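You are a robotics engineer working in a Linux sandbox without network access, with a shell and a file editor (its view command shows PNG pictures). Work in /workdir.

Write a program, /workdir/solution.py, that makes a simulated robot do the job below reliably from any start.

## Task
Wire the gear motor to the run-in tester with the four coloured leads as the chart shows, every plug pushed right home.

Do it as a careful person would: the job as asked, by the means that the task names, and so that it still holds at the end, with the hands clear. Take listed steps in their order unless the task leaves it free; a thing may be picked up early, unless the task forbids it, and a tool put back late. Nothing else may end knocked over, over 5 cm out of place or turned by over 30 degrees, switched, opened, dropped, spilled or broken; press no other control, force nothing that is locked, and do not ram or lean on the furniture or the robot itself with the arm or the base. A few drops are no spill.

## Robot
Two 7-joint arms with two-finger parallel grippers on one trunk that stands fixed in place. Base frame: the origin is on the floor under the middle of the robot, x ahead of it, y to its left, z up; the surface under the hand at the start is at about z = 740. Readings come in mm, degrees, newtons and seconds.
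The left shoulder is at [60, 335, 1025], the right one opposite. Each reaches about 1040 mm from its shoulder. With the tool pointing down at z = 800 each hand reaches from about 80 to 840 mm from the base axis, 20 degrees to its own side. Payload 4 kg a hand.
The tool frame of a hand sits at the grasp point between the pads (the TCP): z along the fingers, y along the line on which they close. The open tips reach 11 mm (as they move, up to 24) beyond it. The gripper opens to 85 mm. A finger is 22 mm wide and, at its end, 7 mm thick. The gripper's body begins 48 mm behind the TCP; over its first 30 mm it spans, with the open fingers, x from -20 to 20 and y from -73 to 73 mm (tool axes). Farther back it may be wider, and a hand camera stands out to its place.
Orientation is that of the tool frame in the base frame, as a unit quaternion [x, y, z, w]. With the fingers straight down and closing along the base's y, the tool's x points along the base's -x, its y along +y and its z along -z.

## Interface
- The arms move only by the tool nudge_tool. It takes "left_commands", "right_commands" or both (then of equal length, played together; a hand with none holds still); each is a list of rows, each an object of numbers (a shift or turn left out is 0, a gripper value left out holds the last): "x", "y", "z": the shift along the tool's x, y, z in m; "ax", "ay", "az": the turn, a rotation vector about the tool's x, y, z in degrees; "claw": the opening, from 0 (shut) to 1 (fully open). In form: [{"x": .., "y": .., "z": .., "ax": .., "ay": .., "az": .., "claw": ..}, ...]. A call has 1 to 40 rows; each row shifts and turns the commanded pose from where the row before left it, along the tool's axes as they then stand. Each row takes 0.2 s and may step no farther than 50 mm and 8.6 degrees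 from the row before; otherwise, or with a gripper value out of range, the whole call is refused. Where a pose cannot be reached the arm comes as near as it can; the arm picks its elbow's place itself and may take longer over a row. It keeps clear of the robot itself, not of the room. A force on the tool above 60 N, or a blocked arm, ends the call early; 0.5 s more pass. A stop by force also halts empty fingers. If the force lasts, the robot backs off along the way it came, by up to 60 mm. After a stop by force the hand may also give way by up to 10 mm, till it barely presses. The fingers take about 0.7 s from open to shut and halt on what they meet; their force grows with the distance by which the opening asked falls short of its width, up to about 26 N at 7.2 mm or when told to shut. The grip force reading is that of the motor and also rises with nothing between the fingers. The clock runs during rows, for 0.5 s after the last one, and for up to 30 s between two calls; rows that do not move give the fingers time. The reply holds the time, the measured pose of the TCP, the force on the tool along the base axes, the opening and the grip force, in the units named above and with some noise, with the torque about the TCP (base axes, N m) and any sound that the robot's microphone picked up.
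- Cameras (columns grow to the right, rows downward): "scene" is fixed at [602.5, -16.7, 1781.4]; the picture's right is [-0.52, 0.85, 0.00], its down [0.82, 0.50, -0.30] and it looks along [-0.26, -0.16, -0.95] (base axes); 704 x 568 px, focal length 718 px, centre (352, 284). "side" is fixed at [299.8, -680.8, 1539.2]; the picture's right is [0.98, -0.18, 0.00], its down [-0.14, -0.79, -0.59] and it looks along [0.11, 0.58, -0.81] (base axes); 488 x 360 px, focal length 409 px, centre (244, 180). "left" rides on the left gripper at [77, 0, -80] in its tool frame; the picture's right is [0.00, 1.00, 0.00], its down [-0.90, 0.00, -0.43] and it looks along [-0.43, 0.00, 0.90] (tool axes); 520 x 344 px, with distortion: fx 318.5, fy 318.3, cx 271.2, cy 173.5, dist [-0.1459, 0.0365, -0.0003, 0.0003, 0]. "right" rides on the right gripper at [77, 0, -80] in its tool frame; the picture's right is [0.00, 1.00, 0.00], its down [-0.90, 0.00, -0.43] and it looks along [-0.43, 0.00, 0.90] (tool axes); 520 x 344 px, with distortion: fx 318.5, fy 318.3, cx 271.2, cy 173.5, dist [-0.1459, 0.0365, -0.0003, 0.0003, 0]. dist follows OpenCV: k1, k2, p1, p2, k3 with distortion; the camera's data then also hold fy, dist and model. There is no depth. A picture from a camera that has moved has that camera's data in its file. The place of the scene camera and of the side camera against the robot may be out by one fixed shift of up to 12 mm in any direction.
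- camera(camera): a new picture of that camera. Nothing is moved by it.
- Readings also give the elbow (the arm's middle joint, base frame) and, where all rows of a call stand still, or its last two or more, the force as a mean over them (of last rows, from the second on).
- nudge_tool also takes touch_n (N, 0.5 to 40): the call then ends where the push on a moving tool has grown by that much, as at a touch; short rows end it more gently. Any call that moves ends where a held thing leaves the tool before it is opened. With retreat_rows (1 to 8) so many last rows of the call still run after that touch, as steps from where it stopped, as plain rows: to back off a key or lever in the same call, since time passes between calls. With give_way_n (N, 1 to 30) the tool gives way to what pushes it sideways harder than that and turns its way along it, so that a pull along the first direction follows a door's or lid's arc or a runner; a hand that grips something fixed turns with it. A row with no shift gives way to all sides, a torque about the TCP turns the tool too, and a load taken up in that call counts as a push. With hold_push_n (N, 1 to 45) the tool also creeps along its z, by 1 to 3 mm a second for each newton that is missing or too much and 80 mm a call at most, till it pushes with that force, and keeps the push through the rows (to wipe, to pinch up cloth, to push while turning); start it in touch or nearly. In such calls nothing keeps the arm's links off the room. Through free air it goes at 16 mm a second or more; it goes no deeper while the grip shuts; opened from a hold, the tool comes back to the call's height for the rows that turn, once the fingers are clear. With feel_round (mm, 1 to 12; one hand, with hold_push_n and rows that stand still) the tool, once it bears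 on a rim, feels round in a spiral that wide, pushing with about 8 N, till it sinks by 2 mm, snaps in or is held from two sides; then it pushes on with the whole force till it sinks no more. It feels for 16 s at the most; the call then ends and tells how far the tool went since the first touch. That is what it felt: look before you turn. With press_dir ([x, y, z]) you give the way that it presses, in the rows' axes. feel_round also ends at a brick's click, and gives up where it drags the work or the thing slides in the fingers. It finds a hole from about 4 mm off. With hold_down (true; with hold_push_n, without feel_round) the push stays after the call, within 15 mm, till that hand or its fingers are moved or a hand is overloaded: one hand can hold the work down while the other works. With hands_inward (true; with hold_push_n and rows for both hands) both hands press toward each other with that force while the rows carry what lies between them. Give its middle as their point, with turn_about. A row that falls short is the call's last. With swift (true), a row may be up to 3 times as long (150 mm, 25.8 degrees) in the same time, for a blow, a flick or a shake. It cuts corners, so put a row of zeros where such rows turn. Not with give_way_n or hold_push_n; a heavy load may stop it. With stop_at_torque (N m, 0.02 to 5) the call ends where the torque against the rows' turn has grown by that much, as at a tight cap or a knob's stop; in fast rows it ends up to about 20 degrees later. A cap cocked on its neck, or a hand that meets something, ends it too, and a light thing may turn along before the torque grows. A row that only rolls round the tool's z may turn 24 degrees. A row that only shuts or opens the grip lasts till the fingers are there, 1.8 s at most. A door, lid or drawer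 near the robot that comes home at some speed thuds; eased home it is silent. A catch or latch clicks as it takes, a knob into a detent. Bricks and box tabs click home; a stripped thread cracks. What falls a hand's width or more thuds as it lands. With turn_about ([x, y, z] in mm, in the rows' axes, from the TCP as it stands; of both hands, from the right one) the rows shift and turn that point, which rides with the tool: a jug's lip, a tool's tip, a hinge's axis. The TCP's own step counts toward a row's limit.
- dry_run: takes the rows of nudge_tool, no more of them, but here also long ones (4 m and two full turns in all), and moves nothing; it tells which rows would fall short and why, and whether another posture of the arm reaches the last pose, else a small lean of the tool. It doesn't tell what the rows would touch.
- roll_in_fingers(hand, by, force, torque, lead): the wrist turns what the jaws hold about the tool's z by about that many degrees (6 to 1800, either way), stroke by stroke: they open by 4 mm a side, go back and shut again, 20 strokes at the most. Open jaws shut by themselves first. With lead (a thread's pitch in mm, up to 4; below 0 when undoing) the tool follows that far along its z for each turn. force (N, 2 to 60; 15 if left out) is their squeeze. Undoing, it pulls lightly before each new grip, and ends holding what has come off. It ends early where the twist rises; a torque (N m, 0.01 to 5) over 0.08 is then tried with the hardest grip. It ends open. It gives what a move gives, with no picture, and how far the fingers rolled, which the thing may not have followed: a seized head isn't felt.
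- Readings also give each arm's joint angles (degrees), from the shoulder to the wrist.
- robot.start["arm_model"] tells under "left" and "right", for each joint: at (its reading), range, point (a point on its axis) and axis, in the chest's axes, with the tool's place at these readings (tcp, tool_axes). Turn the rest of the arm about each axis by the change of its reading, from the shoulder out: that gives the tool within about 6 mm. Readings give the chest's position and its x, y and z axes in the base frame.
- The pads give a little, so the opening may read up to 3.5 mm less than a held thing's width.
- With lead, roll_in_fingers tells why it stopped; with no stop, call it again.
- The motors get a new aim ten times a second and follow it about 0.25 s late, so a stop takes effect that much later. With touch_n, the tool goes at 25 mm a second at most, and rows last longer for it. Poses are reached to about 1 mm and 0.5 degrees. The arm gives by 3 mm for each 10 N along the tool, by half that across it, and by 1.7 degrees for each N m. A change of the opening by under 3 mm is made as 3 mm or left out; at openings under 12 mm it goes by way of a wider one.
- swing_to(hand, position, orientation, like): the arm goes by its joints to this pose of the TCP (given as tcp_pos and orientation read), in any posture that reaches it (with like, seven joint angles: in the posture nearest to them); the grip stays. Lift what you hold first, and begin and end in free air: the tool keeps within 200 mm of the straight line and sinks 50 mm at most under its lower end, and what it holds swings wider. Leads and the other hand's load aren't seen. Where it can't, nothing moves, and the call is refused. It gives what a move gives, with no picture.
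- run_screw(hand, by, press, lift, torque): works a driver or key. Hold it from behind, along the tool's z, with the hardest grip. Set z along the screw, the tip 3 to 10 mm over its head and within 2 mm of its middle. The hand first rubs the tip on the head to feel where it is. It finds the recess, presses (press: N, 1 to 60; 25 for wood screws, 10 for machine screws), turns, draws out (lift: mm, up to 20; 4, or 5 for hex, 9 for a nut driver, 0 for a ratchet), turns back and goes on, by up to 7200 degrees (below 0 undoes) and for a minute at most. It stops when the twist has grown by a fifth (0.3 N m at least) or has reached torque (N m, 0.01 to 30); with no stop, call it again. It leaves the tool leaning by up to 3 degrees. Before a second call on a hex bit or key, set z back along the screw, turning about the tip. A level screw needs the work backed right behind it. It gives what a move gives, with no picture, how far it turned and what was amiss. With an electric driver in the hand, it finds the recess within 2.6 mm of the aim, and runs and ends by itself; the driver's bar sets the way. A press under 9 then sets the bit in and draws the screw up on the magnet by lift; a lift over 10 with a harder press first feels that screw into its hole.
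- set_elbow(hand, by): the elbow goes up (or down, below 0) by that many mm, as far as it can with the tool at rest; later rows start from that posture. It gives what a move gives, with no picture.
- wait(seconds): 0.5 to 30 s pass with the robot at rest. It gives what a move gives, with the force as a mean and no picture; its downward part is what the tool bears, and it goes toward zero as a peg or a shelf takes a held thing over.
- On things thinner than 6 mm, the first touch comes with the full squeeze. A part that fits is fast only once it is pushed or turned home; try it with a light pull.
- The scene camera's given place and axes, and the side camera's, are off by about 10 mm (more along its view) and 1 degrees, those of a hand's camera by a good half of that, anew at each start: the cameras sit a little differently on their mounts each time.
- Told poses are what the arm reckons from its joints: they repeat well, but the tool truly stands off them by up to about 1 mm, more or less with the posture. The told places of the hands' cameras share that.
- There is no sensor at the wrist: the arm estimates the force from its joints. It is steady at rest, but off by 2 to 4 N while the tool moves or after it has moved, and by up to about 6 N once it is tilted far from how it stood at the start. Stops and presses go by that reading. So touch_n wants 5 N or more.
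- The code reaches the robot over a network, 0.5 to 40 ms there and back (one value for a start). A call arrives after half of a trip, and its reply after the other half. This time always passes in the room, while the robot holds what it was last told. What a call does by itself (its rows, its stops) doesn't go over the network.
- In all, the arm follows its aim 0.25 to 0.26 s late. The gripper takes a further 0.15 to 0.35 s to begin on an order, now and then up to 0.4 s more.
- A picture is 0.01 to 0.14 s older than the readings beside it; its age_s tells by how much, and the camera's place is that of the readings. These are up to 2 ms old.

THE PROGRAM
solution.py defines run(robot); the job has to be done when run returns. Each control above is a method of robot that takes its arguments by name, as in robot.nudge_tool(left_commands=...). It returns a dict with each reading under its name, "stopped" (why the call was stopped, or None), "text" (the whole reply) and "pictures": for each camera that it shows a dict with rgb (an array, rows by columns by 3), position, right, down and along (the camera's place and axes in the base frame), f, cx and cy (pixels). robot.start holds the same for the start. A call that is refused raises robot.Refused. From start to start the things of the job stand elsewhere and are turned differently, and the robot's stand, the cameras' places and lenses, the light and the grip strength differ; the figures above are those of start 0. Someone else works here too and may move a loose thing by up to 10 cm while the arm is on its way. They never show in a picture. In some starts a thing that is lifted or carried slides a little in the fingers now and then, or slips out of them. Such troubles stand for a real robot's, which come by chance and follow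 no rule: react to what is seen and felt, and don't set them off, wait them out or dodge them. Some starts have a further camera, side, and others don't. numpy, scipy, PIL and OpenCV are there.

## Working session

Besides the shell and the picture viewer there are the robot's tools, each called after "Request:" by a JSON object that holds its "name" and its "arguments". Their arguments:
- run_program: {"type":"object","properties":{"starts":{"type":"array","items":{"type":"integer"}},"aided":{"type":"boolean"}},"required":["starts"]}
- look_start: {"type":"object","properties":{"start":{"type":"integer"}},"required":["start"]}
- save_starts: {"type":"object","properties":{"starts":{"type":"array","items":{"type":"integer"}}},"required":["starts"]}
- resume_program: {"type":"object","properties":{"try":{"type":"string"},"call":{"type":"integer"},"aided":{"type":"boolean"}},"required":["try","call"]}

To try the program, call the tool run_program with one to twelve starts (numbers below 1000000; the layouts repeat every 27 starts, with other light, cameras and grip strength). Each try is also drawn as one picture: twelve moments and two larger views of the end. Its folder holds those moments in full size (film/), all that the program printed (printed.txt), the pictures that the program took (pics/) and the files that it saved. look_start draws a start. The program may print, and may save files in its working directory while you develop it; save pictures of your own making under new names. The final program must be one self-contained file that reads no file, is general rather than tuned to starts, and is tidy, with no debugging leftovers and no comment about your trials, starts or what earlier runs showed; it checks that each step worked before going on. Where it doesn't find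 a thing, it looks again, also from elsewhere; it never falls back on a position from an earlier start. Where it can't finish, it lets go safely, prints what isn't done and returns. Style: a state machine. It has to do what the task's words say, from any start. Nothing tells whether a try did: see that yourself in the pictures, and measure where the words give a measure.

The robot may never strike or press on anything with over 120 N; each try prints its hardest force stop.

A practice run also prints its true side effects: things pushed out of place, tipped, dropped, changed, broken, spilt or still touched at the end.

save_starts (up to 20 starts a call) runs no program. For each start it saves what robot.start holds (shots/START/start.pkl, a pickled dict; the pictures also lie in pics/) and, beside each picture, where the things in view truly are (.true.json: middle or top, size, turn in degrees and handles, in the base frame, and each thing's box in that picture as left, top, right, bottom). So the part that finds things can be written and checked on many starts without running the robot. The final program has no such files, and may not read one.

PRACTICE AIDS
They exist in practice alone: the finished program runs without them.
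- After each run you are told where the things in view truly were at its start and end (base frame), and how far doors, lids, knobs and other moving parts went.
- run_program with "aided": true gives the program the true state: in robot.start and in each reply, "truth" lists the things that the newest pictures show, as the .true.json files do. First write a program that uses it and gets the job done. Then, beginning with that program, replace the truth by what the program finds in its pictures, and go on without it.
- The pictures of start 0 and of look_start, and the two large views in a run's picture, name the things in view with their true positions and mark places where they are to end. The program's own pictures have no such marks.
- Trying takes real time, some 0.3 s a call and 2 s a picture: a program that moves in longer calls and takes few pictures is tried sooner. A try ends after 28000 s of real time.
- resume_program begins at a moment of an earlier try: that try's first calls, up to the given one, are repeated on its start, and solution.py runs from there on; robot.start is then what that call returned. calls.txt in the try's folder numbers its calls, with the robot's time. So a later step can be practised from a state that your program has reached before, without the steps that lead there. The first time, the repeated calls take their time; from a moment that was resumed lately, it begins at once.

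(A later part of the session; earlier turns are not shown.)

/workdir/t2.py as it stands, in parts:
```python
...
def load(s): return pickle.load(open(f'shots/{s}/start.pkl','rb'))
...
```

View /workdir/tmp/a.png

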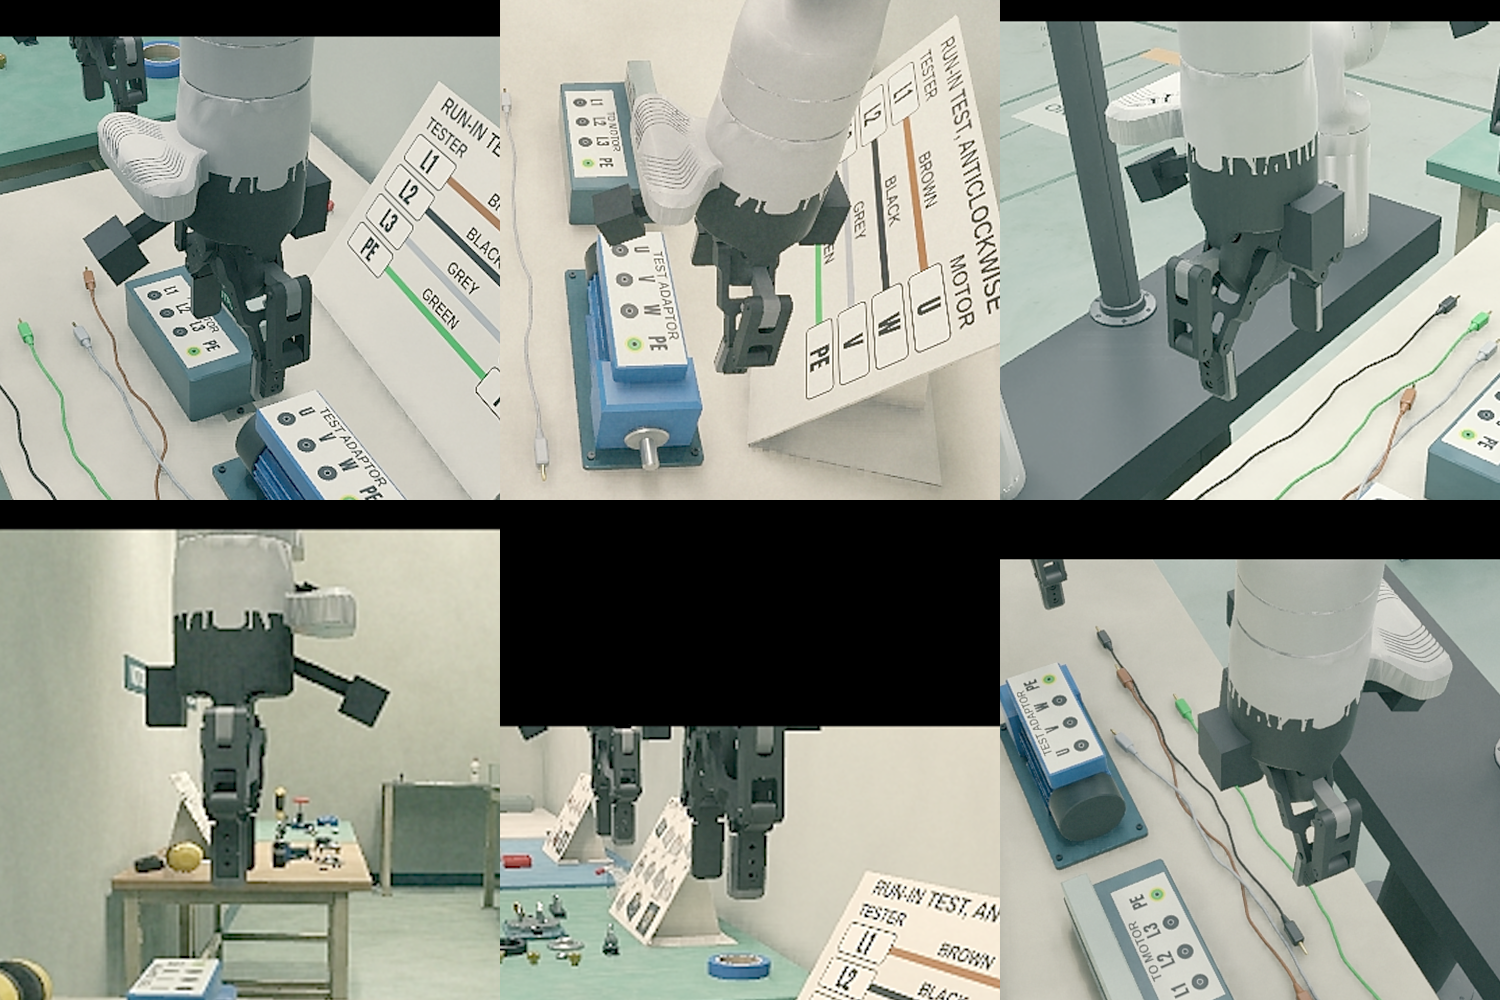

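Request:
{"name": "run_program", "arguments": {"starts": [0]}}

```text
start 0: the program ran to its end; ended at 16 s after 23 calls; force stops 0; side effects: none; picture: runs/003_start0/film.png
truly, at the start (base frame, mm): brown test lead middle [365.0, -110.0, 743.0]; brown test plug middle [377.0, 160.0, 747.0], turned -37.0 degrees; brown test plug middle [375.0, -381.0, 747.0], turned 110.0 degrees; black test lead middle [283.0, -146.0, 743.0]; black test plug middle [276.0, 127.0, 747.0], turned 87.0 degrees; black test plug middle [293.0, -419.0, 747.0], turned 97.0 degrees; grey test lead middle [365.0, 56.0, 743.0]; grey test plug middle [308.0, 321.0, 747.0], turned 76.0 degrees; grey test plug middle [404.0, -209.0, 747.0], turned 27.0 degrees; green test lead middle [298.0, -63.0, 743.0]; green test plug middle [298.0, 210.0, 747.0], turned 80.0 degrees; green test plug middle [297.0, -336.0, 747.0], turned 94.0 degrees; wiring chart middle [741.0, -103.0, 873.0], turned -72.0 degrees
truly, at the end (base frame, mm): brown test lead middle [365.0, -110.0, 743.0]; brown test plug middle [377.0, 160.0, 747.0], turned -37.0 degrees; brown test plug middle [375.0, -381.0, 747.0], turned 110.0 degrees; black test lead middle [283.0, -146.0, 743.0]; black test plug middle [276.0, 127.0, 747.0], turned 87.0 degrees; black test plug middle [293.0, -419.0, 747.0], turned 97.0 degrees; grey test lead middle [365.0, 56.0, 743.0]; grey test plug middle [308.0, 321.0, 747.0], turned 76.0 degrees; grey test plug middle [404.0, -209.0, 747.0], turned 27.0 degrees; green test lead middle [298.0, -63.0, 743.0]; green test plug middle [298.0, 210.0, 747.0], turned 80.0 degrees; green test plug middle [297.0, -336.0, 747.0], turned 94.0 degrees; wiring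 chart middle [741.0, -103.0, 873.0], turned -72.0 degrees

left_orientation: [0.0, 0.976, 0.002, -0.217]
left_contact_force: [2.0, 0.4, 2.3]
left_ft_torque: [-0.02, 0.32, 0.02]
left_finger_gap: 85.1
left_gripper_force: 0.0
left_joint angles: [-2.6, 39.8, -37.8, 93.2, 10.3, 76.0, 142.8]
left_elbow: [326.0, 349.1, 1350.0]
right_tcp_pos: [419.1, -189.1, 1074.3]
right_orientation: [-0.001, 1.0, 0.001, 0.001]
right_contact_force: [0.7, -1.2, -1.3]
right_ft_torque: [0.15, 0.07, 0.06]
right_finger_gap: 85.1
right_gripper_force: 0.0
right_joint angles: [-16.4, 16.0, -49.7, 88.5, 12.3, 81.1, 146.0]
right_elbow: [165.0, -369.0, 1431.0]
left joints allow a turn about the tool's z of: [80.0, -360.0]
chest position: [-0.1, -0.1, 1024.8]
chest axes: [[1.0, 0.0, 0.0], [0.0, 1.0, 0.0], [0.0, 0.0, 1.0]]
dict_keys(['stopped', 'text', 'time', 'left_tcp_pos', 'left_orientation', 'left_contact_force', 'left_ft_torque', 'left_finger_gap', 'left_gripper_force', 'left_joint angles', 'left_elbow', 'right_tcp_pos', 'right_orientation', 'right_contact_force', 'right_ft_torque', 'right_finger_gap', 'right_gripper_force', 'right_joint angles', 'right_elbow', "left joints allow a turn about the tool's z of", 'chest position', 'chest axes', 'pictures'])
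taken
dict_keys(['stopped', 'text', 'taken', 'pictures'])
3.1 None [380.5, 158.8, 790.0] [-0.001, 1.0, -0.004, -0.002] [5.9, 36.3, -30.0, 120.7, 33.8, 31.3, 119.3] [0.3, 0.2, 2.3] []
4.4 None [379.7, 160.5, 774.4] [0.003, 1.0, 0.003, 0.002] [8.5, 37.9, -27.1, 121.5, 36.5, 28.7, 116.8] [0.6, -0.4, 3.0] []
5.8 None [380.3, 159.9, 900.6] [0.0, 1.0, -0.002, 0.001] [-4.4, 24.2, -42.7, 113.7, 21.2, 49.8, 130.3] [1.3, 0.5, 1.8] []
7.3 None [529.8, 60.8, 898.8] [-0.001, 1.0, 0.001, -0.002] [10.7, 43.9, -35.7, 77.6, 26.1, 66.9, 130.9] [-0.3, 0.2, 0.9] []
8.9 None [529.6, 59.9, 880.7] [-0.003, 0.984, 0.0, 0.176] [20.1, 34.3, -24.8, 100.2, 43.8, 40.0, 108.2] [0.7, 1.1, 0.4] []
10.6 None [451.6, 199.7, 1000.4] [0.003, 1.0, -0.002, 0.002] [-12.0, 21.7, -42.0, 94.5, 15.2, 69.4, 147.0] [1.4, -0.7, 0.4] []
12.0 None [529.9, -230.0, 999.2] [-0.001, 1.0, 0.001, -0.001] [-14.4, 32.1, -43.9, 81.0, 22.2, 75.8, 149.6] [-1.7, -0.2, 1.9] []
12.9 None [530.1, -229.8, 939.6] [-0.001, 1.0, 0.001, 0.0] [-13.8, 35.3, -42.3, 87.7, 24.9, 66.8, 146.9] [0.0, -1.4, 1.3] []
14.5 None [529.0, -229.7, 931.2] [0.004, 0.966, -0.003, 0.258] [-0.4, 17.8, -22.6, 120.2, 50.3, 21.9, 116.2] [0.5, 0.7, -1.1] []
16.0 None [431.0, -201.2, 999.8] [-0.001, 1.0, -0.001, 0.004] [-18.3, 21.1, -51.1, 98.0, 17.8, 68.9, 142.9] [-0.4, -1.7, -1.5] []
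```

```bash
cd /workdir; ls runs/003_start0 runs/003_start0/pics; cat runs/003_start0/calls.txt | head -5; cat > mont.py <<'E'
import cv2,numpy as np,sys,glob
# usage: mont.py out cols scale files...
out,cols,sc=sys.argv[1],int(sys.argv[2]),float(sys.argv[3])
ims=[]
for f in sys.argv[4:]:
    im=cv2.imread(f)
    if 'left' in f.split('/')[-1] or 'right' in f.split('/')[-1]: im=im[::-1,::-1].copy()
    im=cv2.resize(im,(int(520*sc),int(344*sc)),interpolation=cv2.INTER_AREA if sc<1 else cv2.INTER_CUBIC)
    cv2.putText(im,f.split('/')[-1][:-4],(5,im.shape[0]-6),0,0.5,(0,0,255),1); ims.append(im)
while len(ims)%cols: ims.append(ims[0]*0)
cv2.imwrite(out,np.vstack([np.hstack(ims[i:i+cols]) for i in range(0,len(ims),cols)]))
E
python3 mont.py tmp/a.png 3 1.2 $(ls runs/003_start0/pics/*{left,right}.png | grep -v 000_ | head -9)
```

```text
runs/003_start0:
calls.txt
film
film.png
log.pkl
pics
printed.txt
solution.py

runs/003_start0/pics:
000_left.json
000_left.png
000_right.json
000_right.png
000_scene.json
000_scene.png
000_side.json
000_side.png
002_left.json
002_left.png
004_left.json
004_left.png
006_left.json
006_left.png
010_left.json
010_left.png
012_left.json
012_left.png
014_left.json
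014_left.png
017_right.json
017_right.png
019_right.json
019_right.png
021_right.json
021_right.png
022_side.json
022_side.png
023_scene.json
023_scene.png
025_right.json
025_right.png
1 1.7 s nudge_tool
2 1.7 s camera
3 3.1 s nudge_tool
4 3.1 s camera
5 4.4 s nudge_tool
```

View /workdir/tmp/a.png

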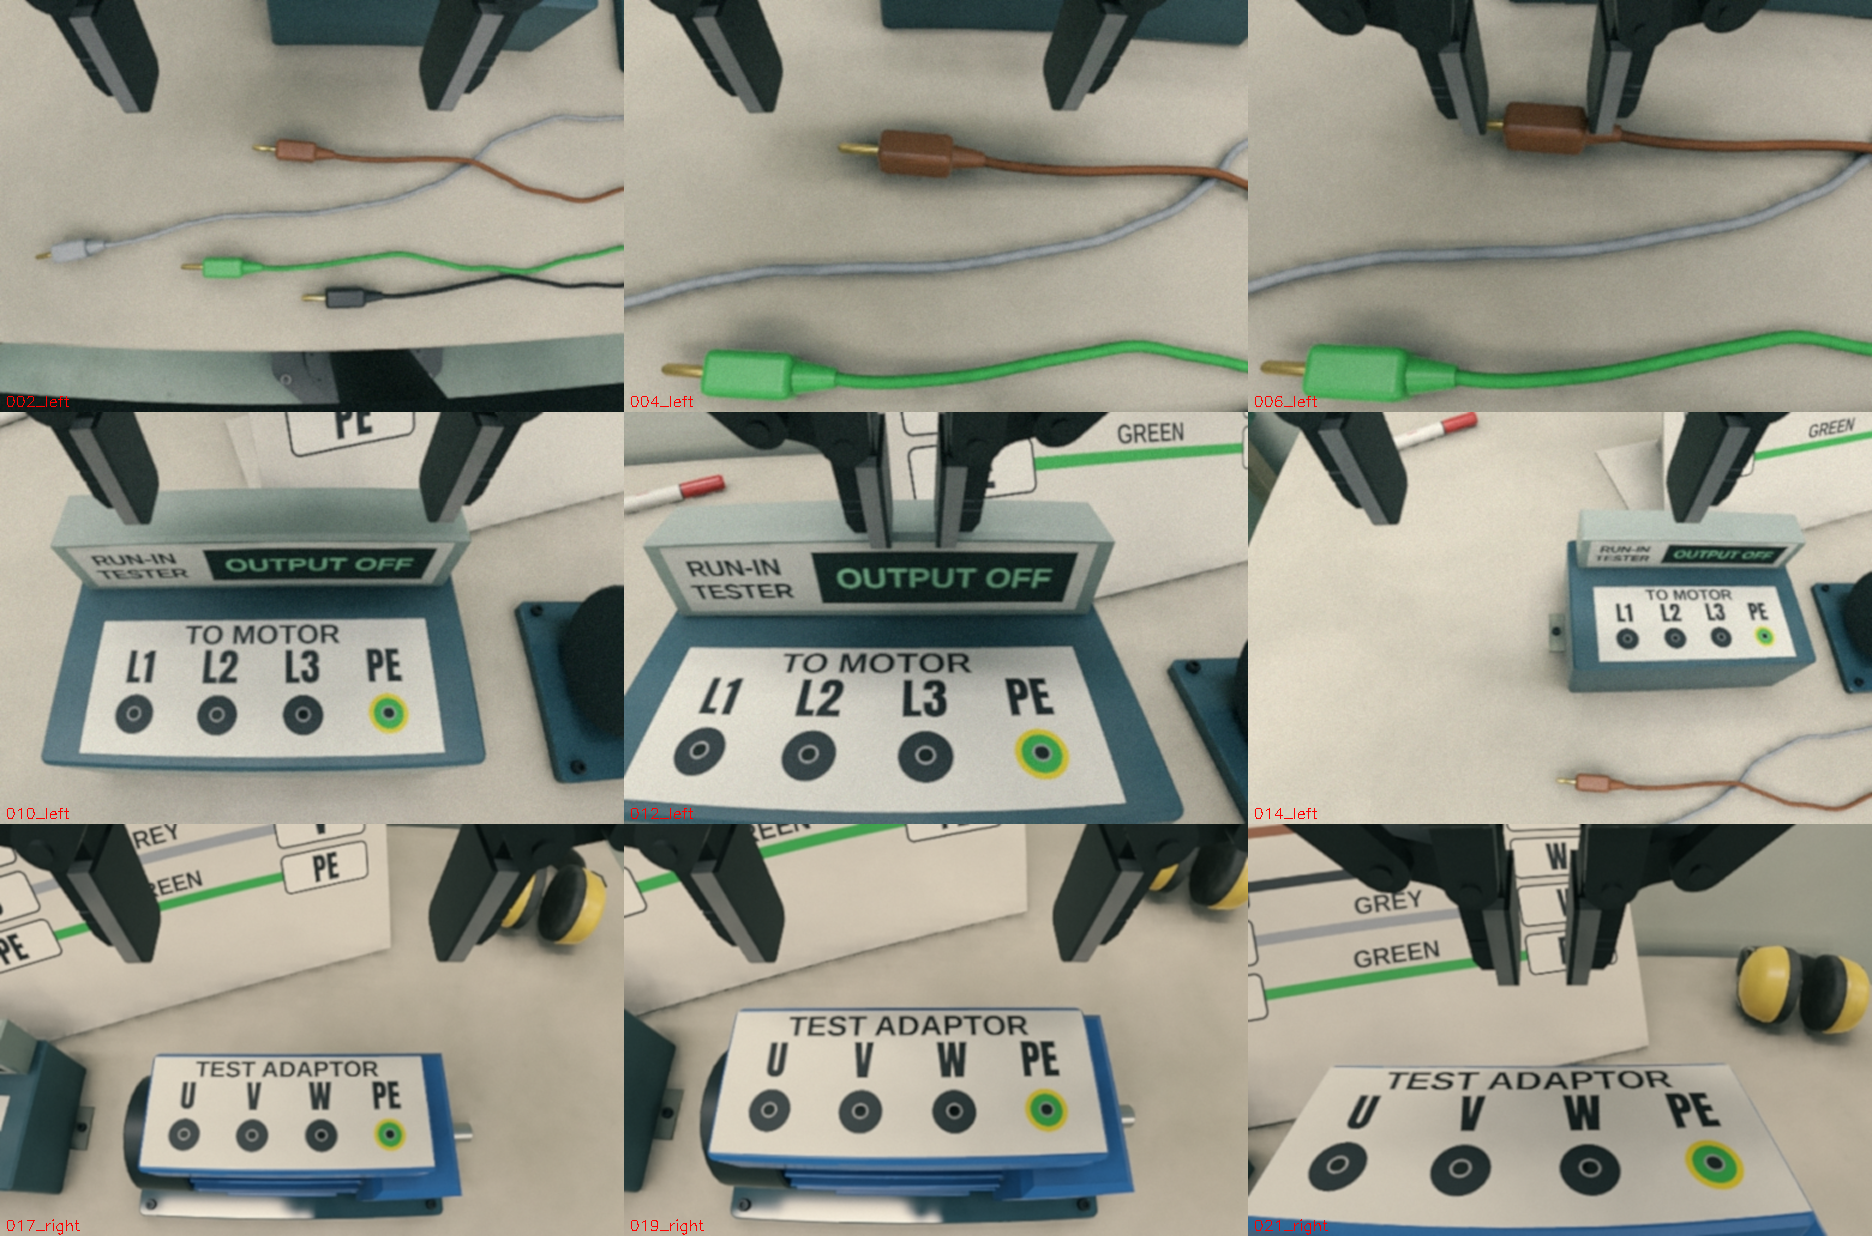

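```bash
cd /workdir; cat > kin.py <<'E'
import numpy as np, pickle
from scipy.spatial.transform import Rotation as Rot
class Arm:
    def __init__(s,start,h):
        m=start['arm_model'][h]; s.at=np.array(m['at']); s.rng=np.array(m['range']); 
        c=np.array(start['chest position']); s.pt=np.array(m['point'])+c; s.ax=np.array(m['axis']); s.ax/=np.linalg.norm(s.ax,axis=1)[:,None]
        s.tcp=np.array(m['tcp'])+c; s.R=Rot.from_matrix(np.array(m['tool_axes']).T).as_matrix()
    def fk(s,q):
        R=np.eye(3);t=np.zeros(3);P=[];A=[]
        for i in range(7):
            P.append(R@s.pt[i]+t);A.append(R@s.ax[i])
            Ri=Rot.from_rotvec(s.ax[i]*np.radians(q[i]-s.at[i])).as_matrix()
            t=t+R@(s.pt[i]-Ri@s.pt[i]);R=R@Ri
        return R@s.tcp+t,R@s.R,np.array(P),np.array(A)
    def ik(s,p,R,q0,it=100):
        q=np.array(q0,float)
        for _ in range(it):
            t,Rt,P,A=s.fk(q)
            e=np.r_[(p-t)/300,Rot.from_matrix(R@Rt.T).as_rotvec()]
            if np.abs(e).max()<1e-3: return q,True
            J=np.vstack([np.cross(A,t-P).T/300,A.T])
            d=np.degrees(J.T@np.linalg.solve(J@J.T+1e-3*np.eye(6),e))
            d*=min(1,15/np.abs(d).max())
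            q=q+d; q[[0,2,4,6]]=(q[[0,2,4,6]]+180)%360-180
            q[[1,3,5]]=np.clip(q[[1,3,5]],s.rng[[1,3,5],0],s.rng[[1,3,5],1])
        return q,False
def frame(az,tilt):
    # camera side toward azimuth az; fingers lean toward that side by tilt
    a=np.radians(az);t=np.radians(tilt);d=np.array([np.cos(a),np.sin(a),0]);u=np.array([0,0,1.])
    z=d*np.sin(t)-u*np.cos(t);x=d*np.cos(t)+u*np.sin(t)
    return np.array([x,np.cross(z,x),z]).T
if __name__=='__main__':
    st=pickle.load(open('shots/0/start.pkl','rb'))
    np.set_printoptions(precision=0,suppress=True,linewidth=150)
    rng=np.random.default_rng(0)
    for h,p,az,tl in [('left',[350,200,765],90,50),('left',[250,100,765],90,50),('left',[530,60,830],180,-40),('right',[350,-330,765],-90,50),('right',[530,-230,900],180,-40)]:
        a=Arm(st,h);print(h,p,az,tl);S=[]
        for k in range(120):
            q0=a.at+rng.normal(size=7)*[50,20,60,20,120,60,120]
            q,ok=a.ik(np.array(p,float),frame(az,tl),q0)
            P=a.fk(q)[2]
            if ok and P[3][2]>1100 and q[1]>0: S.append((q,P[3],P[5]))
        S.sort(key=lambda s:(s[0][5]>0,s[1][1]))
        for q,e,w in S[::max(1,len(S)//10)]: print('  ',q,e,w)
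E
python3 kin.py
```

```text
left [350, 200, 765] 90 50
   [  75.   62.   37.  103. -178.  -60.   45.] [ 163.  -30. 1217.] [350. -37. 964.]
   [  38.   60.  -22.  101. -136.  -78.    1.] [ 350.  114. 1240.] [350. -37. 964.]
   [  64.   58.   19.  102.   17.   62. -151.] [ 222.   11. 1247.] [350. -37. 964.]
   [  56.   57.    6.  102.   27.   66. -161.] [ 263.   43. 1255.] [350. -37. 964.]
   [  46.   57.   -8.  101.   36.   71. -171.] [ 308.   79. 1253.] [350. -37. 964.]
   [  41.   58.  -16.  101.   41.   75. -176.] [ 332.   99. 1247.] [350. -37. 964.]
   [  37.   60.  -23.  101.   45.   79. -180.] [ 354.  117. 1238.] [350. -37. 964.]
   [ 32.  62. -31. 101.  49.  83. 176.] [ 378.  139. 1223.] [350. -37. 964.]
   [ 27.  66. -41. 101.  54.  90. 170.] [ 406.  165. 1198.] [350. -37. 964.]
   [ 21.  73. -53. 100.  61.  99. 164.] [ 438.  197. 1155.] [350. -37. 964.]
   [ 17.  79. -62. 100.  65. 108. 160.] [ 457.  220. 1110.] [350. -37. 964.]
left [250, 100, 765] 90 50
   [ 99.  72.  54.  95. 158. -78.  53.] [   6.  -68. 1151.] [ 250. -137.  964.]
   [  99.   72.   56.   95.  -23.   78. -125.] [   3.  -69. 1147.] [ 250. -137.  964.]
   [  72.   59.    7.   94.   13.   75. -165.] [ 176.  -11. 1242.] [ 250. -137.  964.]
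   [  63.   59.   -8.   94.   22.   78. -175.] [ 229.   11. 1241.] [ 250. -137.  964.]
   [ 57.  61. -18.  93.  29.  81. 178.] [ 267.   27. 1231.] [ 250. -137.  964.]
   [ 54.  62. -22.  93.  32.  83. 175.] [ 281.   34. 1226.] [ 250. -137.  964.]
   [ 51.  63. -27.  93.  34.  84. 172.] [ 297.   41. 1218.] [ 250. -137.  964.]
   [ 49.  65. -32.  93.  37.  87. 169.] [ 314.   49. 1209.] [ 250. -137.  964.]
   [ 46.  66. -37.  93.  40.  89. 166.] [ 331.   58. 1197.] [ 250. -137.  964.]
   [ 43.  69. -43.  93.  44.  93. 162.] [ 351.   68. 1180.] [ 250. -137.  964.]
   [ 38.  75. -55.  93.  51. 101. 155.] [ 386.   88. 1136.] [ 250. -137.  964.]
left [530, 60, 830] 180 -40
   [ 81.  50.  55. 120.  63. -11.  66.] [ 118.   10. 1292.] [ 331.   60. 1067.]
   [ 74.  44.  42. 120. -10.  -5. 142.] [ 150.   48. 1324.] [ 331.   60. 1067.]
   [  60.   39.   21.  120.  -69.  -16. -155.] [ 200.  102. 1350.] [ 331.   60. 1067.]
   [   2.   70.  -75.  117.  -67.  -88. -122.] [ 452.  328. 1178.] [ 331.   60. 1067.]
   [ 63.  40.  25. 120. 114.  13.  22.] [ 190.   92. 1346.] [ 331.   60. 1067.]
   [ 48.  38.   5. 119. 105.  25.  35.] [ 237.  141. 1356.] [ 331.   60. 1067.]
   [ 27.  41. -25. 118. 104.  43.  43.] [ 308.  210. 1343.] [ 331.   60. 1067.]
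   [ 17.  47. -41. 118. 106.  54.  47.] [ 352.  250. 1317.] [ 331.   60. 1067.]
   [ 11.  51. -51. 118. 107.  63.  49.] [ 381.  275. 1291.] [ 331.   60. 1067.]
   [  4.  62. -67. 117. 111.  78.  55.] [ 429.  313. 1226.] [ 331.   60. 1067.]
right [350, -330, 765] -90 50
   [  10.   65.  -43.  119. -114.  -85.  -15.] [ 434. -272. 1208.] [350. -93. 964.]
   [ -1.  79. -63. 118.  73. 107. 156.] [ 472. -343. 1109.] [350. -93. 964.]
   [  4.  71. -53. 119.  70.  96. 161.] [ 456. -310. 1165.] [350. -93. 964.]
   [  7.  68. -48. 119.  68.  90. 163.] [ 446. -291. 1189.] [350. -93. 964.]
   [ 11.  64. -40. 119.  65.  83. 166.] [ 429. -264. 1216.] [350. -93. 964.]
   [ 15.  61. -35. 119.  63.  79. 168.] [ 416. -244. 1232.] [350. -93. 964.]
   [ 18.  59. -30. 119.  62.  75. 170.] [ 404. -227. 1243.] [350. -93. 964.]
   [ 20.  58. -26. 119.  60.  72. 172.] [ 394. -212. 1251.] [350. -93. 964.]
   [ 25.  56. -20. 119.  57.  67. 175.] [ 379. -191. 1261.] [350. -93. 964.]
   [  34.   54.   -8.  120.   51.   59. -178.] [ 346. -147. 1274.] [350. -93. 964.]
   [  47.   54.   11.  120.   40.   49. -166.] [ 296.  -87. 1274.] [350. -93. 964.]
   [  76.   69.   56.  121.  -16.   40. -107.] [ 160.   53. 1168.] [350. -93. 964.]
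right [530, -230, 900] 180 -40
   [ -25.   37.  -63.  131.  -71.  -48. -118.] [ 283. -442. 1364.] [ 331. -230. 1137.]
   [   3.   23.  -21.  132.  -60.  -24. -135.] [ 219. -327. 1414.] [ 331. -230. 1137.]
   [ 46.  22.  33. 134.  -1. -11. 162.] [ 179. -217. 1412.] [ 331. -230. 1137.]
   [ 63.  29.  58. 134.  49. -17. 110.] [ 163. -148. 1390.] [ 331. -230. 1137.]
   [ -28.   76. -102.  131.  111.   99.   79.] [ 413. -534. 1131.] [ 331. -230. 1137.]
   [-29.  45. -73. 131. 108.  59.  66.] [ 312. -480. 1327.] [ 331. -230. 1137.]
   [-18.  31. -51. 131. 111.  39.  58.] [ 257. -402. 1389.] [ 331. -230. 1137.]
   [ -2.  24. -28. 132. 117.  27.  48.] [ 225. -341. 1412.] [ 331. -230. 1137.]
   [ 11.  21. -12. 132. 124.  21.  40.] [ 210. -307. 1417.] [ 331. -230. 1137.]
   [ 18.  21.  -3. 133. 130.  18.  33.] [ 203. -289. 1418.] [ 331. -230. 1137.]
   [  50.   23.   38.  134. -169.   11.  -30.] [ 176. -204. 1409.] [ 331. -230. 1137.]
```

```bash
cd /workdir; cat > t3.py <<'E'
import pickle,cv2,numpy as np
from scipy.optimize import least_squares
from scipy.spatial.transform import Rotation as Rot
log=pickle.load(open('runs/003_start0/log.pkl','rb'))
st=pickle.load(open('shots/0/start.pkl','rb'))
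def K(p): return np.array([[p['f'],0,p['cx']],[0,p.get('fy',p['f']),p['cy']],[0,0,1]])
def norm(p,uv): return cv2.undistortPointsIter(np.array(uv,float).reshape(-1,1,2),K(p),np.array(p['dist']),None,None,(3,30,1e-9)).reshape(-1,2)
def discs(p):
    im=cv2.GaussianBlur(p['rgb'].astype(np.float32),(0,0),0.8)[:,:,2]
    bg=cv2.morphologyEx(im,cv2.MORPH_CLOSE,np.ones((61,61),np.uint8))
    m=(im<0.68*bg).astype(np.uint8)
    out=[]
    for c in cv2.findContours(m,cv2.RETR_LIST,cv2.CHAIN_APPROX_NONE)[0]:
        if len(c)<25: continue
        n=norm(p,c[:,0])*318
        e=cv2.fitEllipse(n.astype(np.float32)); A=cv2.contourArea(n.astype(np.float32))
        if abs(A/(np.pi*e[1][0]*e[1][1]/4)-1)<0.03 and e[1][0]>0.55*e[1][1] and e[1][0]>11 and cv2.contourArea(c,True)<0:
            out.append((e[0][0]/318,e[0][1]/318,max(e[1])/318))
    return np.array(sorted(out))
np.set_printoptions(precision=2,suppress=True,linewidth=150)
for h,idx in [('left',[3,4,5]),('right',[6,7,8,11])]:
    obs=[]
    for p in [log[i]['pictures'][h] for i in idx]+[st['pictures'][h]]:
        d=discs(p); print(h,len(d),p['position']);
        if len(d)==4: obs.append((p,d))
        else: print(d*318)
    def res(x):
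        r=[]
        for p,d in obs:
            R=np.array([p['right'],p['down'],p['along']]).T; c=p['position']+R@x[12:15]; R=R@Rot.from_rotvec(x[15:18]/100).as_matrix()
            q=(x[:12].reshape(4,3)-c)@R; r+=list((q[:,:2]/q[:,2:]-d[:,:2]).ravel()*318)
        return np.r_[r,x[12:15]/4*.3,x[15:]/0.7*.3]
    x0=np.r_[np.tile([520,0 if h=='left' else -230,830],4),np.zeros(6)]
    s=least_squares(res,x0); print(s.x[:12].reshape(4,3),s.x[12:],np.sqrt(np.mean(s.fun**2)))
    print(np.linalg.norm(np.diff(s.x[:12].reshape(4,3),axis=0),axis=1))
    for p,d in obs: print(d[:,2]*((s.x[:12].reshape(4,3)-p['position'])@p['along']))
E
python3 t3.py
```

```text
left 8 [453.   60.  978.6]
[[-258.21 -140.     17.27]
 [ -76.94  -83.13   35.09]
 [  -8.19  -15.45   16.14]
 [  -4.41  -83.91   34.05]
 [  25.39  -15.81   16.17]
 [  68.5   -84.69   35.09]
 [  71.28  -16.19   16.51]
 [ 141.53  -85.47   36.8 ]]
left 7 [429.5  58.7 928.5]
[[-103.71 -119.89   51.64]
 [  -8.21  -39.84   20.51]
 [  -3.31 -120.46   46.25]
 [  33.46  -39.87   20.16]
 [  90.05  -40.33   21.3 ]
 [  97.52 -121.13   51.25]
 [ 198.59 -121.83   57.19]]
left 4 [ 374.1  199.9 1079.5]
left 4 [ 365.6  123.7 1139.9]
[[485.24  22.46 809.71]
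 [485.    60.16 809.94]
 [484.98  97.98 810.05]
 [484.54 135.95 811.07]] [-0.18  0.04 -0.12 -0.73 -0.03  0.94] 0.11950260259585402
[37.69 37.83 37.98]
[17.93 17.8  17.57 17.22]
[16.94 16.86 16.57 16.1 ]
right 5 [ 453.2 -230.  1079.4]
[[-78.21 -91.2   28.54]
 [-45.64 -34.7   13.47]
 [-19.74 -91.41  27.44]
 [ 38.71 -91.5   27.49]
 [ 97.11 -91.68  28.43]]
right 5 [ 453.  -229.4 1019.6]
[[-106.25  -70.58   39.38]
 [ -60.5     1.92   17.77]
 [ -27.3   -70.88   36.97]
 [  51.72  -71.1    37.34]
 [ 130.75  -71.44   39.46]]
right 5 [ 422.3 -228.3  962.3]
[[-147.73 -120.36   59.22]
 [ -71.31  -43.89   22.1 ]
 [ -37.87 -121.63   52.12]
 [  73.15 -122.86   54.27]
 [ 185.09 -124.06   63.04]]
right 5 [ 353.3 -200.9 1079.3]
[[-100.75   35.19   21.91]
 [ -52.46   35.27   21.78]
 [  -4.27   35.11   21.59]
 [  44.2    35.11   21.52]
 [ 236.92   -9.76   19.72]]
right 7 [ 342.  -188.8 1154.2]
[[-90.73   7.53  16.69]
 [-53.34   7.36  16.81]
 [-15.77   7.33  16.53]
 [ 21.8    7.12  16.44]
 [179.1  -25.42  15.25]
 [211.76 -25.49  15.95]
 [244.64 -25.55  16.17]]
[[ 520. -230.  830.]
 [ 520. -230.  830.]
 [ 520. -230.  830.]
 [ 520. -230.  830.]] [0. 0. 0. 0. 0. 0.] 0.0
[0. 0. 0.]
```

```bash
cd /workdir; cat > vis.py <<'E'
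import itertools
import cv2
import numpy as np
from scipy import ndimage
from scipy.optimize import least_squares
from scipy.spatial.transform import Rotation as Rot

SOCKET_PITCH = 38.0
SOCKET_RADIUS = 8.5


def unit(v):
    v = np.asarray(v, float)
    return v / np.linalg.norm(v, axis=-1, keepdims=True)


class View:
    """A picture together with the model of the camera that took it."""

    def __init__(self, picture, mount=None):
        self.rgb = picture['rgb'].astype(np.float32)
        self.focal = np.array([picture['f'], picture.get('fy', picture['f'])], float)
        self.centre = np.array([picture['cx'], picture['cy']], float) - 0.5
        self.dist = np.array(picture.get('dist', np.zeros(5)), float)
        axes = np.array([picture['right'], picture['down'], picture['along']], float).T
        self.told = np.array(picture['position'], float), Rot.from_matrix(axes).as_matrix()
        self.remount(np.zeros(6) if mount is None else mount)

    def remount(self, mount):
        """Correct the told camera pose by a shift (mm) and a turn (degrees) in its own axes."""
        position, axes = self.told
        self.position = position + axes @ mount[:3]
        self.axes = axes @ Rot.from_rotvec(mount[3:], degrees=True).as_matrix()

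    def project(self, points):
        q = (np.asarray(points, float) - self.position) @ self.axes
        depth = np.maximum(q[..., 2], 1e-3)
        x, y = q[..., 0] / depth, q[..., 1] / depth
        k1, k2, p1, p2, k3 = self.dist
        r2 = np.minimum(x * x + y * y, 2.0)
        gain = 1 + r2 * (k1 + r2 * (k2 + r2 * k3))
        u = x * gain + 2 * p1 * x * y + p2 * (r2 + 2 * x * x)
        v = y * gain + p1 * (r2 + 2 * y * y) + 2 * p2 * x * y
        return np.stack([u, v], -1) * self.focal + self.centre

    def rays(self, pixels):
        pixels = np.asarray(pixels, float)
        bent = ((pixels - self.centre) / self.focal).reshape(-1, 1, 2)
        flat = cv2.undistortPointsIter(bent, np.eye(3), self.dist, None, None, (3, 30, 1e-9))
        flat = flat.reshape(pixels.shape)
        return unit(np.concatenate([flat, np.ones_like(flat[..., :1])], -1) @ self.axes.T)

    def on_level(self, pixels, z):
        rays = self.rays(pixels)
        return self.position + rays * (z - self.position[2]) / np.minimum(rays[..., 2:], -1e-3)

    def sees(self, points, margin=0):
        uv = self.project(points)
        height, width = self.rgb.shape[:2]
        return np.all((uv >= margin) & (uv <= np.array([width, height]) - 1 - margin), -1)

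    def sample(self, points, image=None):
        """Colours at a two-dimensional array of points."""
        uv = np.clip(self.project(points), -1e4, 1e4).astype(np.float32)
        return cv2.remap(self.rgb if image is None else image, uv, None, cv2.INTER_LINEAR, borderMode=cv2.BORDER_REPLICATE)


def level_grid(low, high, z, step):
    xs, ys = np.arange(low[0], high[0], step), np.arange(low[1], high[1], step)
    x, y = np.meshgrid(xs, ys, indexing='ij')
    return np.stack([x, y, np.full_like(x, z)], -1)


def find_socket_rows(view, z):
    """Rows of four sockets, as pixels, with the green one last."""
    step = max(0.4, (view.position[2] - z) / view.focal[0] * 0.7)
    middle = view.on_level(view.centre, z)[:2]
    span = min(450.0, 1.8 * np.linalg.norm(view.position - [*middle, z]))
    grid = level_grid(middle - span, middle + span, z, step)
    top = cv2.GaussianBlur(view.sample(grid), (0, 0), 0.8)
    seen = view.sees(grid)
    blue = top[..., 2]
    size = int(34 / step) | 1
    paper = cv2.morphologyEx(blue, cv2.MORPH_CLOSE, np.ones((size, size), np.uint8))
    dark = ((blue < 0.68 * paper) & seen).astype(np.uint8)
    discs = []
    outlines, tree = cv2.findContours(dark, cv2.RETR_CCOMP, cv2.CHAIN_APPROX_NONE)
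    for outline in outlines:
        area = cv2.contourArea(outline) * step ** 2
        if not 90 < area < 700 or cv2.contourArea(outline, True) > 0:
            continue
        (col, row), radius = cv2.minEnclosingCircle(outline)
        if area < 0.74 * np.pi * (radius * step) ** 2:
            continue
        r = int(radius * 0.7)
        patch = top[int(row) - r:int(row) + r + 1, int(col) - r:int(col) + r + 1].mean((0, 1))
        discs.append((grid[0, 0] + [row * step, col * step, 0], radius * step, patch[1] / (patch[2] + 5)))
    rows = []
    for (earth, radius, green), (first, _, _) in itertools.permutations(discs, 2):
        pitch = np.linalg.norm(first - earth) / 3
        if green < 1.4 or not 3.4 < pitch / radius < 5.4:
            continue
        row = [first]
        for k in (1, 2):
            aim = first + (earth - first) * k / 3
            near = min(discs, key=lambda d: np.linalg.norm(d[0] - aim))[0]
            if np.linalg.norm(near - aim) < 0.07 * pitch:
                row.append(near)
        if len(row) == 3:
            rows.append(view.project(np.array(row + [earth])))
    return rows


def place_row(view, pixels):
    """The sockets' places, with their height taken from their pitch."""
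    points = view.on_level(pixels, view.position[2] - 100)
    scale = 3 * SOCKET_PITCH / np.linalg.norm(points[3] - points[0])
    return view.position + (points - view.position) * scale
E
cat > t4.py <<'E'
from vis import *
import pickle,json,glob,time
np.set_printoptions(precision=0,suppress=True,linewidth=150)
U={}
for s in range(27):
    st=pickle.load(open(f'shots/{s}/start.pkl','rb')); out=[];U[s]={}
    for c in ['left','right']:
        v=View(st['pictures'][c])
        for r in find_socket_rows(v,835):
            P=place_row(v,r); d=P[0]-P[3]; m=P.mean(0)
            U[s]['T' if m[2]<840 else 'M']=(m,np.degrees(np.arctan2(-d[0],d[1])))
            out.append(f"{c[0]}{m}{np.degrees(np.arctan2(-d[0],d[1])):.0f}")
    print(s,*out)
pickle.dump(U,open('tmp/U.pkl','wb'))
E
time python3 t4.py
```

```text
0 l[484.  79. 808.]1 r[ 488. -222.  866.]0
1 l[481.  73. 814.]0 r[ 494. -220.  870.]0
2 l[480.  68. 816.]0 r[ 483. -230.  878.]-0
3 l[477. 127. 805.]-0 r[ 495. -172.  864.]-0
4 l[477.  75. 821.]-1 r[ 488. -220.  859.]-0
5 l[439.  26. 796.]0 r[ 442. -272.  864.]0
6 l[422.  81. 821.]0 r[ 446. -226.  864.]-0
7 l[486.  81. 804.]0 r[ 498. -220.  865.]0
8 l[480.  75. 808.]-0 r[ 495. -225.  860.]-0
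9 l[420. -22. 819.]-0 r[ 450. -331.  849.]-0
10 l[479.  25. 801.]0 r[ 497. -284.  867.]0
11 l[575. 137. 806.]1 r[ 597. -175.  863.]-1 r[587. 123. 809.]-1
12 l[477.  29. 813.]0
13 l[487.  21. 809.]0 r[ 492. -279.  866.]-0
14 l[434.  78. 811.]0 r[ 437. -223.  876.]-1
15 l[485.  80. 800.]0 r[ 487. -231.  871.]0
16 l[433. -23. 789.]-0 r[ 442. -324.  876.]0
17 l[485.  73. 803.]1 r[ 489. -228.  862.]-0
18 l[432. 123. 807.]1 r[ 436. -174.  871.]-0
19 l[583. 132. 821.]0 r[ 600. -166.  857.]0
20 l[524.  27. 813.]0 r[ 549. -269.  867.]-0
21 l[588. 131. 810.]0 r[ 589. -180.  871.]0 r[579. 120. 810.]0
22 l[532. 168. 805.]-0 r[ 542. -119.  860.]1
23 l[479.  80. 800.]-0 r[ 482. -224.  878.]1
24 l[582. 177. 814.]-0 r[ 592. -123.  871.]-0
25 l[487. 127. 807.]0 r[ 499. -181.  861.]-0
26 l[477.  72. 807.]-0 r[ 492. -230.  862.]-0 r[481.  70. 803.]-0
real	0m11.040s
user	0m9.673s
sys	0m1.881s
```

```bash
cd /workdir; cat > t5.py <<'E'
from vis import *
import pickle
np.set_printoptions(precision=1,suppress=True,linewidth=150)
log=pickle.load(open('runs/003_start0/log.pkl','rb'))
st=pickle.load(open('shots/0/start.pkl','rb'))
mounts={}
for h,idx,z in [('left',[3,4,5],810),('right',[6,7,8,11],865)]:
    obs=[]
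    for p in [log[i]['pictures'][h] for i in idx]+[st['pictures'][h]]:
        v=View(p); r=find_socket_rows(v,z)
        r=[a for a in r if abs(place_row(v,a)[0,2]-z)<25]
        if r: obs.append((v,r[0]))
    def row(x): return np.array([[x[0]-np.sin(x[3]/100)*k*x[4],x[1]+np.cos(x[3]/100)*k*x[4],x[2]] for k in (1.5,.5,-.5,-1.5)])
    def res(x):
        r=[]
        for v,d in obs:
            v.remount(x[5:]); r+=list((v.project(row(x))-d).ravel())
        return np.r_[r,x[5:8]/4*.3,x[8:]/0.4*.3]
    s=least_squares(res,np.r_[490,80 if h=='left' else -220,z,0,38,np.zeros(6)]); print(len(obs),s.x,np.sqrt(np.mean(s.fun**2))); mounts[h]=s.x[5:]
ims=[]
def top(v,z,lo,hi):
    g=level_grid(lo,hi,z,0.5); im=(v.sample(g)*v.sees(g)[...,None])[::-1,::-1,::-1].astype(np.uint8).copy()
    for x in range(lo[0],hi[0],20):
        r=int((hi[0]-x)*2)-1; cv2.line(im,(0,r),(2000,r),(0,0,255),1) if x%100==0 else im[r:r+1,::6].fill(255); cv2.putText(im,str(x),(0,r),0,.35,(0,0,255))
    for y in range(lo[1],hi[1],20):
        r=int((hi[1]-y)*2)-1; cv2.line(im,(r,0),(r,2000),(0,0,255),1) if y%100==0 else im[::6,r:r+1].fill(255); cv2.putText(im,str(y),(r-12,10),0,.35,(0,0,255))
    return im
vl=View(st['pictures']['left'],mounts['left']); vr=View(st['pictures']['right'],mounts['right'])
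a=np.hstack([top(vl,810,(420,-120),(640,220)),top(vr,865,(420,-400),(640,-40))])
b=np.hstack([top(vl,740,(420,-120),(640,220)),top(vr,745,(420,-400),(640,-40))])
cv2.imwrite('tmp/a.png',np.vstack([a,b]))
E
python3 t5.py
```

```text
4 [478.4  76.  808.9   0.2  38.1  -0.3  -7.4  -2.4  -0.5  -0.6   0.4] 0.14941235489401075
5 [ 489.7 -222.9  867.3    0.4   38.2    0.1    1.7   -0.7    0.    -0.1    0.1] 0.11343461304789916
```

View /workdir/tmp/a.png

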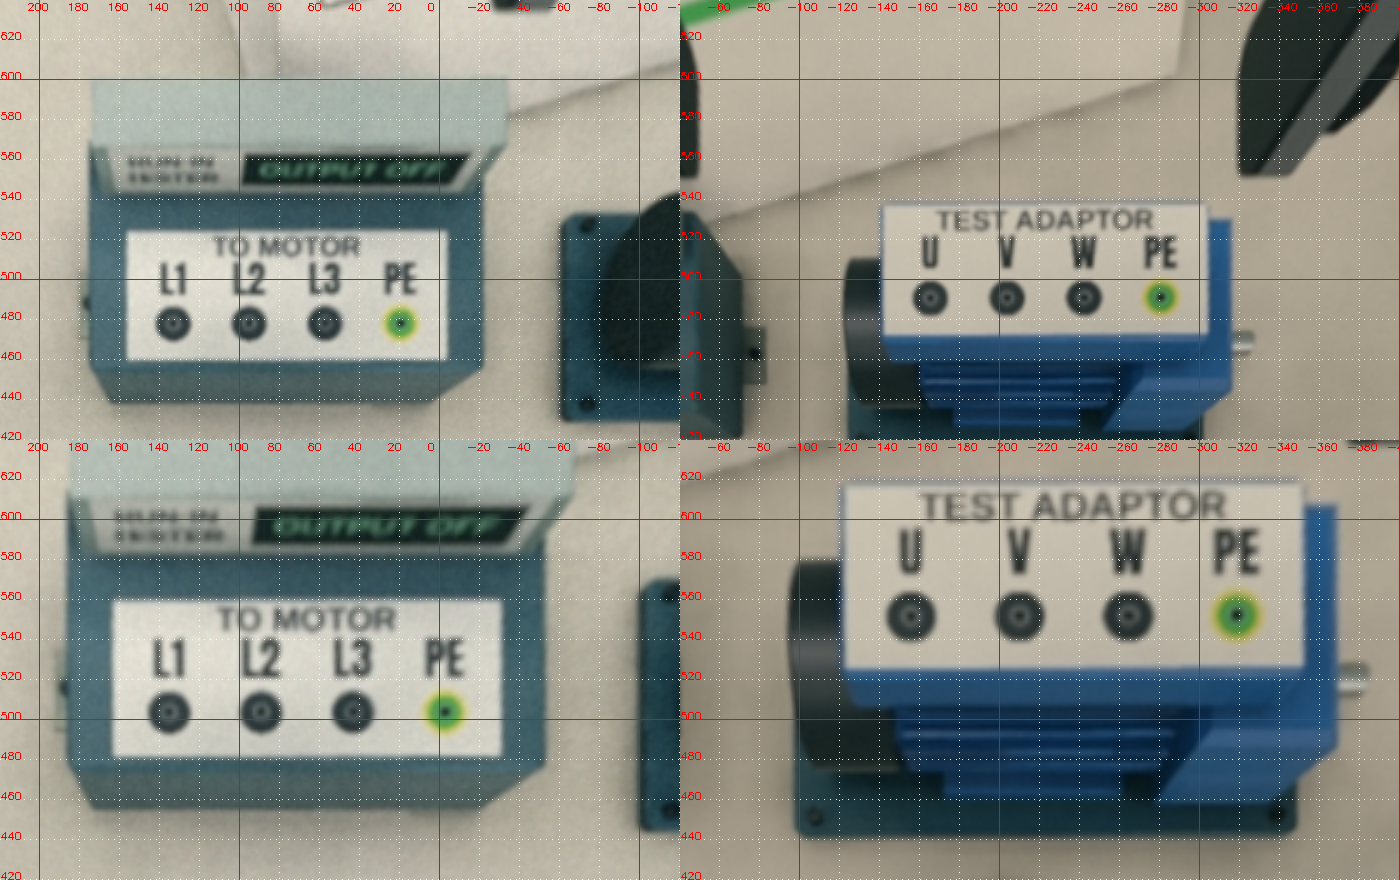

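```bash
cd /workdir; cat > exp1.py <<'E'
import pickle
def frame(az,tilt):
    a=np.radians(az);t=np.radians(tilt);d=np.array([np.cos(a),np.sin(a),0]);u=np.array([0,0,1.])
    z=d*np.sin(t)-u*np.cos(t);x=d*np.cos(t)+u*np.sin(t)
    return np.array([x,np.cross(z,x),z]).T
def pose(r,h): return np.array(r[h+'_tcp_pos'],float), Rot.from_quat(r[h+'_orientation']).as_matrix()
def rows_to(p0,R0,p1,R1,step=40,ang=7.5,n=None):
    rv=Rot.from_matrix(R0.T@R1).as_rotvec()
    n=n or max(1,int(np.ceil(max(np.linalg.norm(p1-p0)/step,np.degrees(np.linalg.norm(rv))/ang))))
    rows=[];R=R0
    for i in range(n):
        d=R.T@(p1-p0)/n/1000; a=np.degrees(rv/n)
        rows.append(dict(x=d[0],y=d[1],z=d[2],ax=a[0],ay=a[1],az=a[2]))
        R=R@Rot.from_rotvec(rv/n).as_matrix()
    return [{k:float(v) for k,v in r.items()} for r in rows]
class B:
    def __init__(s,robot): s.robot=robot; s.r=robot.start; s.log=[]
    def show(s,h,tag=''):
        r=s.r; print(tag,h[0],r['time'],r['stopped'],r[h+'_tcp_pos'],r[h+'_orientation'],'q',[round(a) for a in r[h+'_joint angles']],'F',r[h+'_contact_force'],'g',r[h+'_finger_gap'],r[h+'_gripper_force'])
    def go(s,h,p,R,claw=None,step=40,n=None,tag='',**k):
        rows=rows_to(*pose(s.r,h),np.array(p,float),R,step,n=n)
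        if claw is not None: rows[0]['claw']=claw
        s.r=s.robot.nudge_tool(**{h+'_commands':rows},**k); s.show(h,tag)
    def rows(s,h,rows,tag='',**k):
        s.r=s.robot.nudge_tool(**{h+'_commands':rows},**k); s.show(h,tag)
    def pic(s,c):
        p=s.robot.camera(camera=c)['pictures'][c]; s.log.append((c,p,s.r)); return p
    def swing(s,h,p,R,like):
        s.r=s.robot.swing_to(hand=h,position=[float(a) for a in p],orientation=[float(a) for a in Rot.from_matrix(R).as_quat()],like=[float(a) for a in like]); s.show(h,'swing')
    def save(s): pickle.dump(s.log,open('log.pkl','wb'))
E
cat > exp1b.py <<'E'
def run(robot):
    b=B(robot)
    for h,sg in (('left',1),('right',-1)):
        q=np.array(b.r[h+'_joint angles']); q[4]-=180; q[5]*=-1; q[6]-=180
        b.swing(h,[400,sg*300,1020],frame(180,0),q)
    b.rows('left',[{}],'zero'); b.rows('left',[{}],'zero');
    for i in range(3): b.rows('left',[dict(x=0.0003)],'x.3')
    for i in range(3): b.rows('left',[dict(y=0.0005)],'y.5')
    b.rows('left',[{}]*3,'zero')
    for h,sg,pl in (('left',1,[315,179]),('right',-1,[325,-367])):
        b.go(h,[pl[0],pl[1],900],frame(sg*90,0),0.32); b.pic(h)
        b.go(h,[pl[0],pl[1]-sg*20,820],frame(sg*90,50)); b.pic(h)
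        b.go(h,[pl[0],pl[1]-sg*20,785],frame(sg*90,50)); b.pic(h); b.pic('scene')
        b.go(h,[pl[0],pl[1]-sg*20,900],frame(sg*90,30))
        b.go(h,[380,pl[1],950],frame(sg*135,0))
        b.go(h,[430 if sg>0 else 440,75 if sg>0 else -225,930],frame(180,-40)); b.pic(h)
        b.go(h,[430 if sg>0 else 440,75 if sg>0 else -225,880 if sg>0 else 920],frame(180,-40)); b.pic(h); b.pic('scene')
        b.go(h,[400,sg*300,1020],frame(180,0))
    b.save()
E
cat vis.py exp1.py exp1b.py > solution.py
```

```text
(no output)
```

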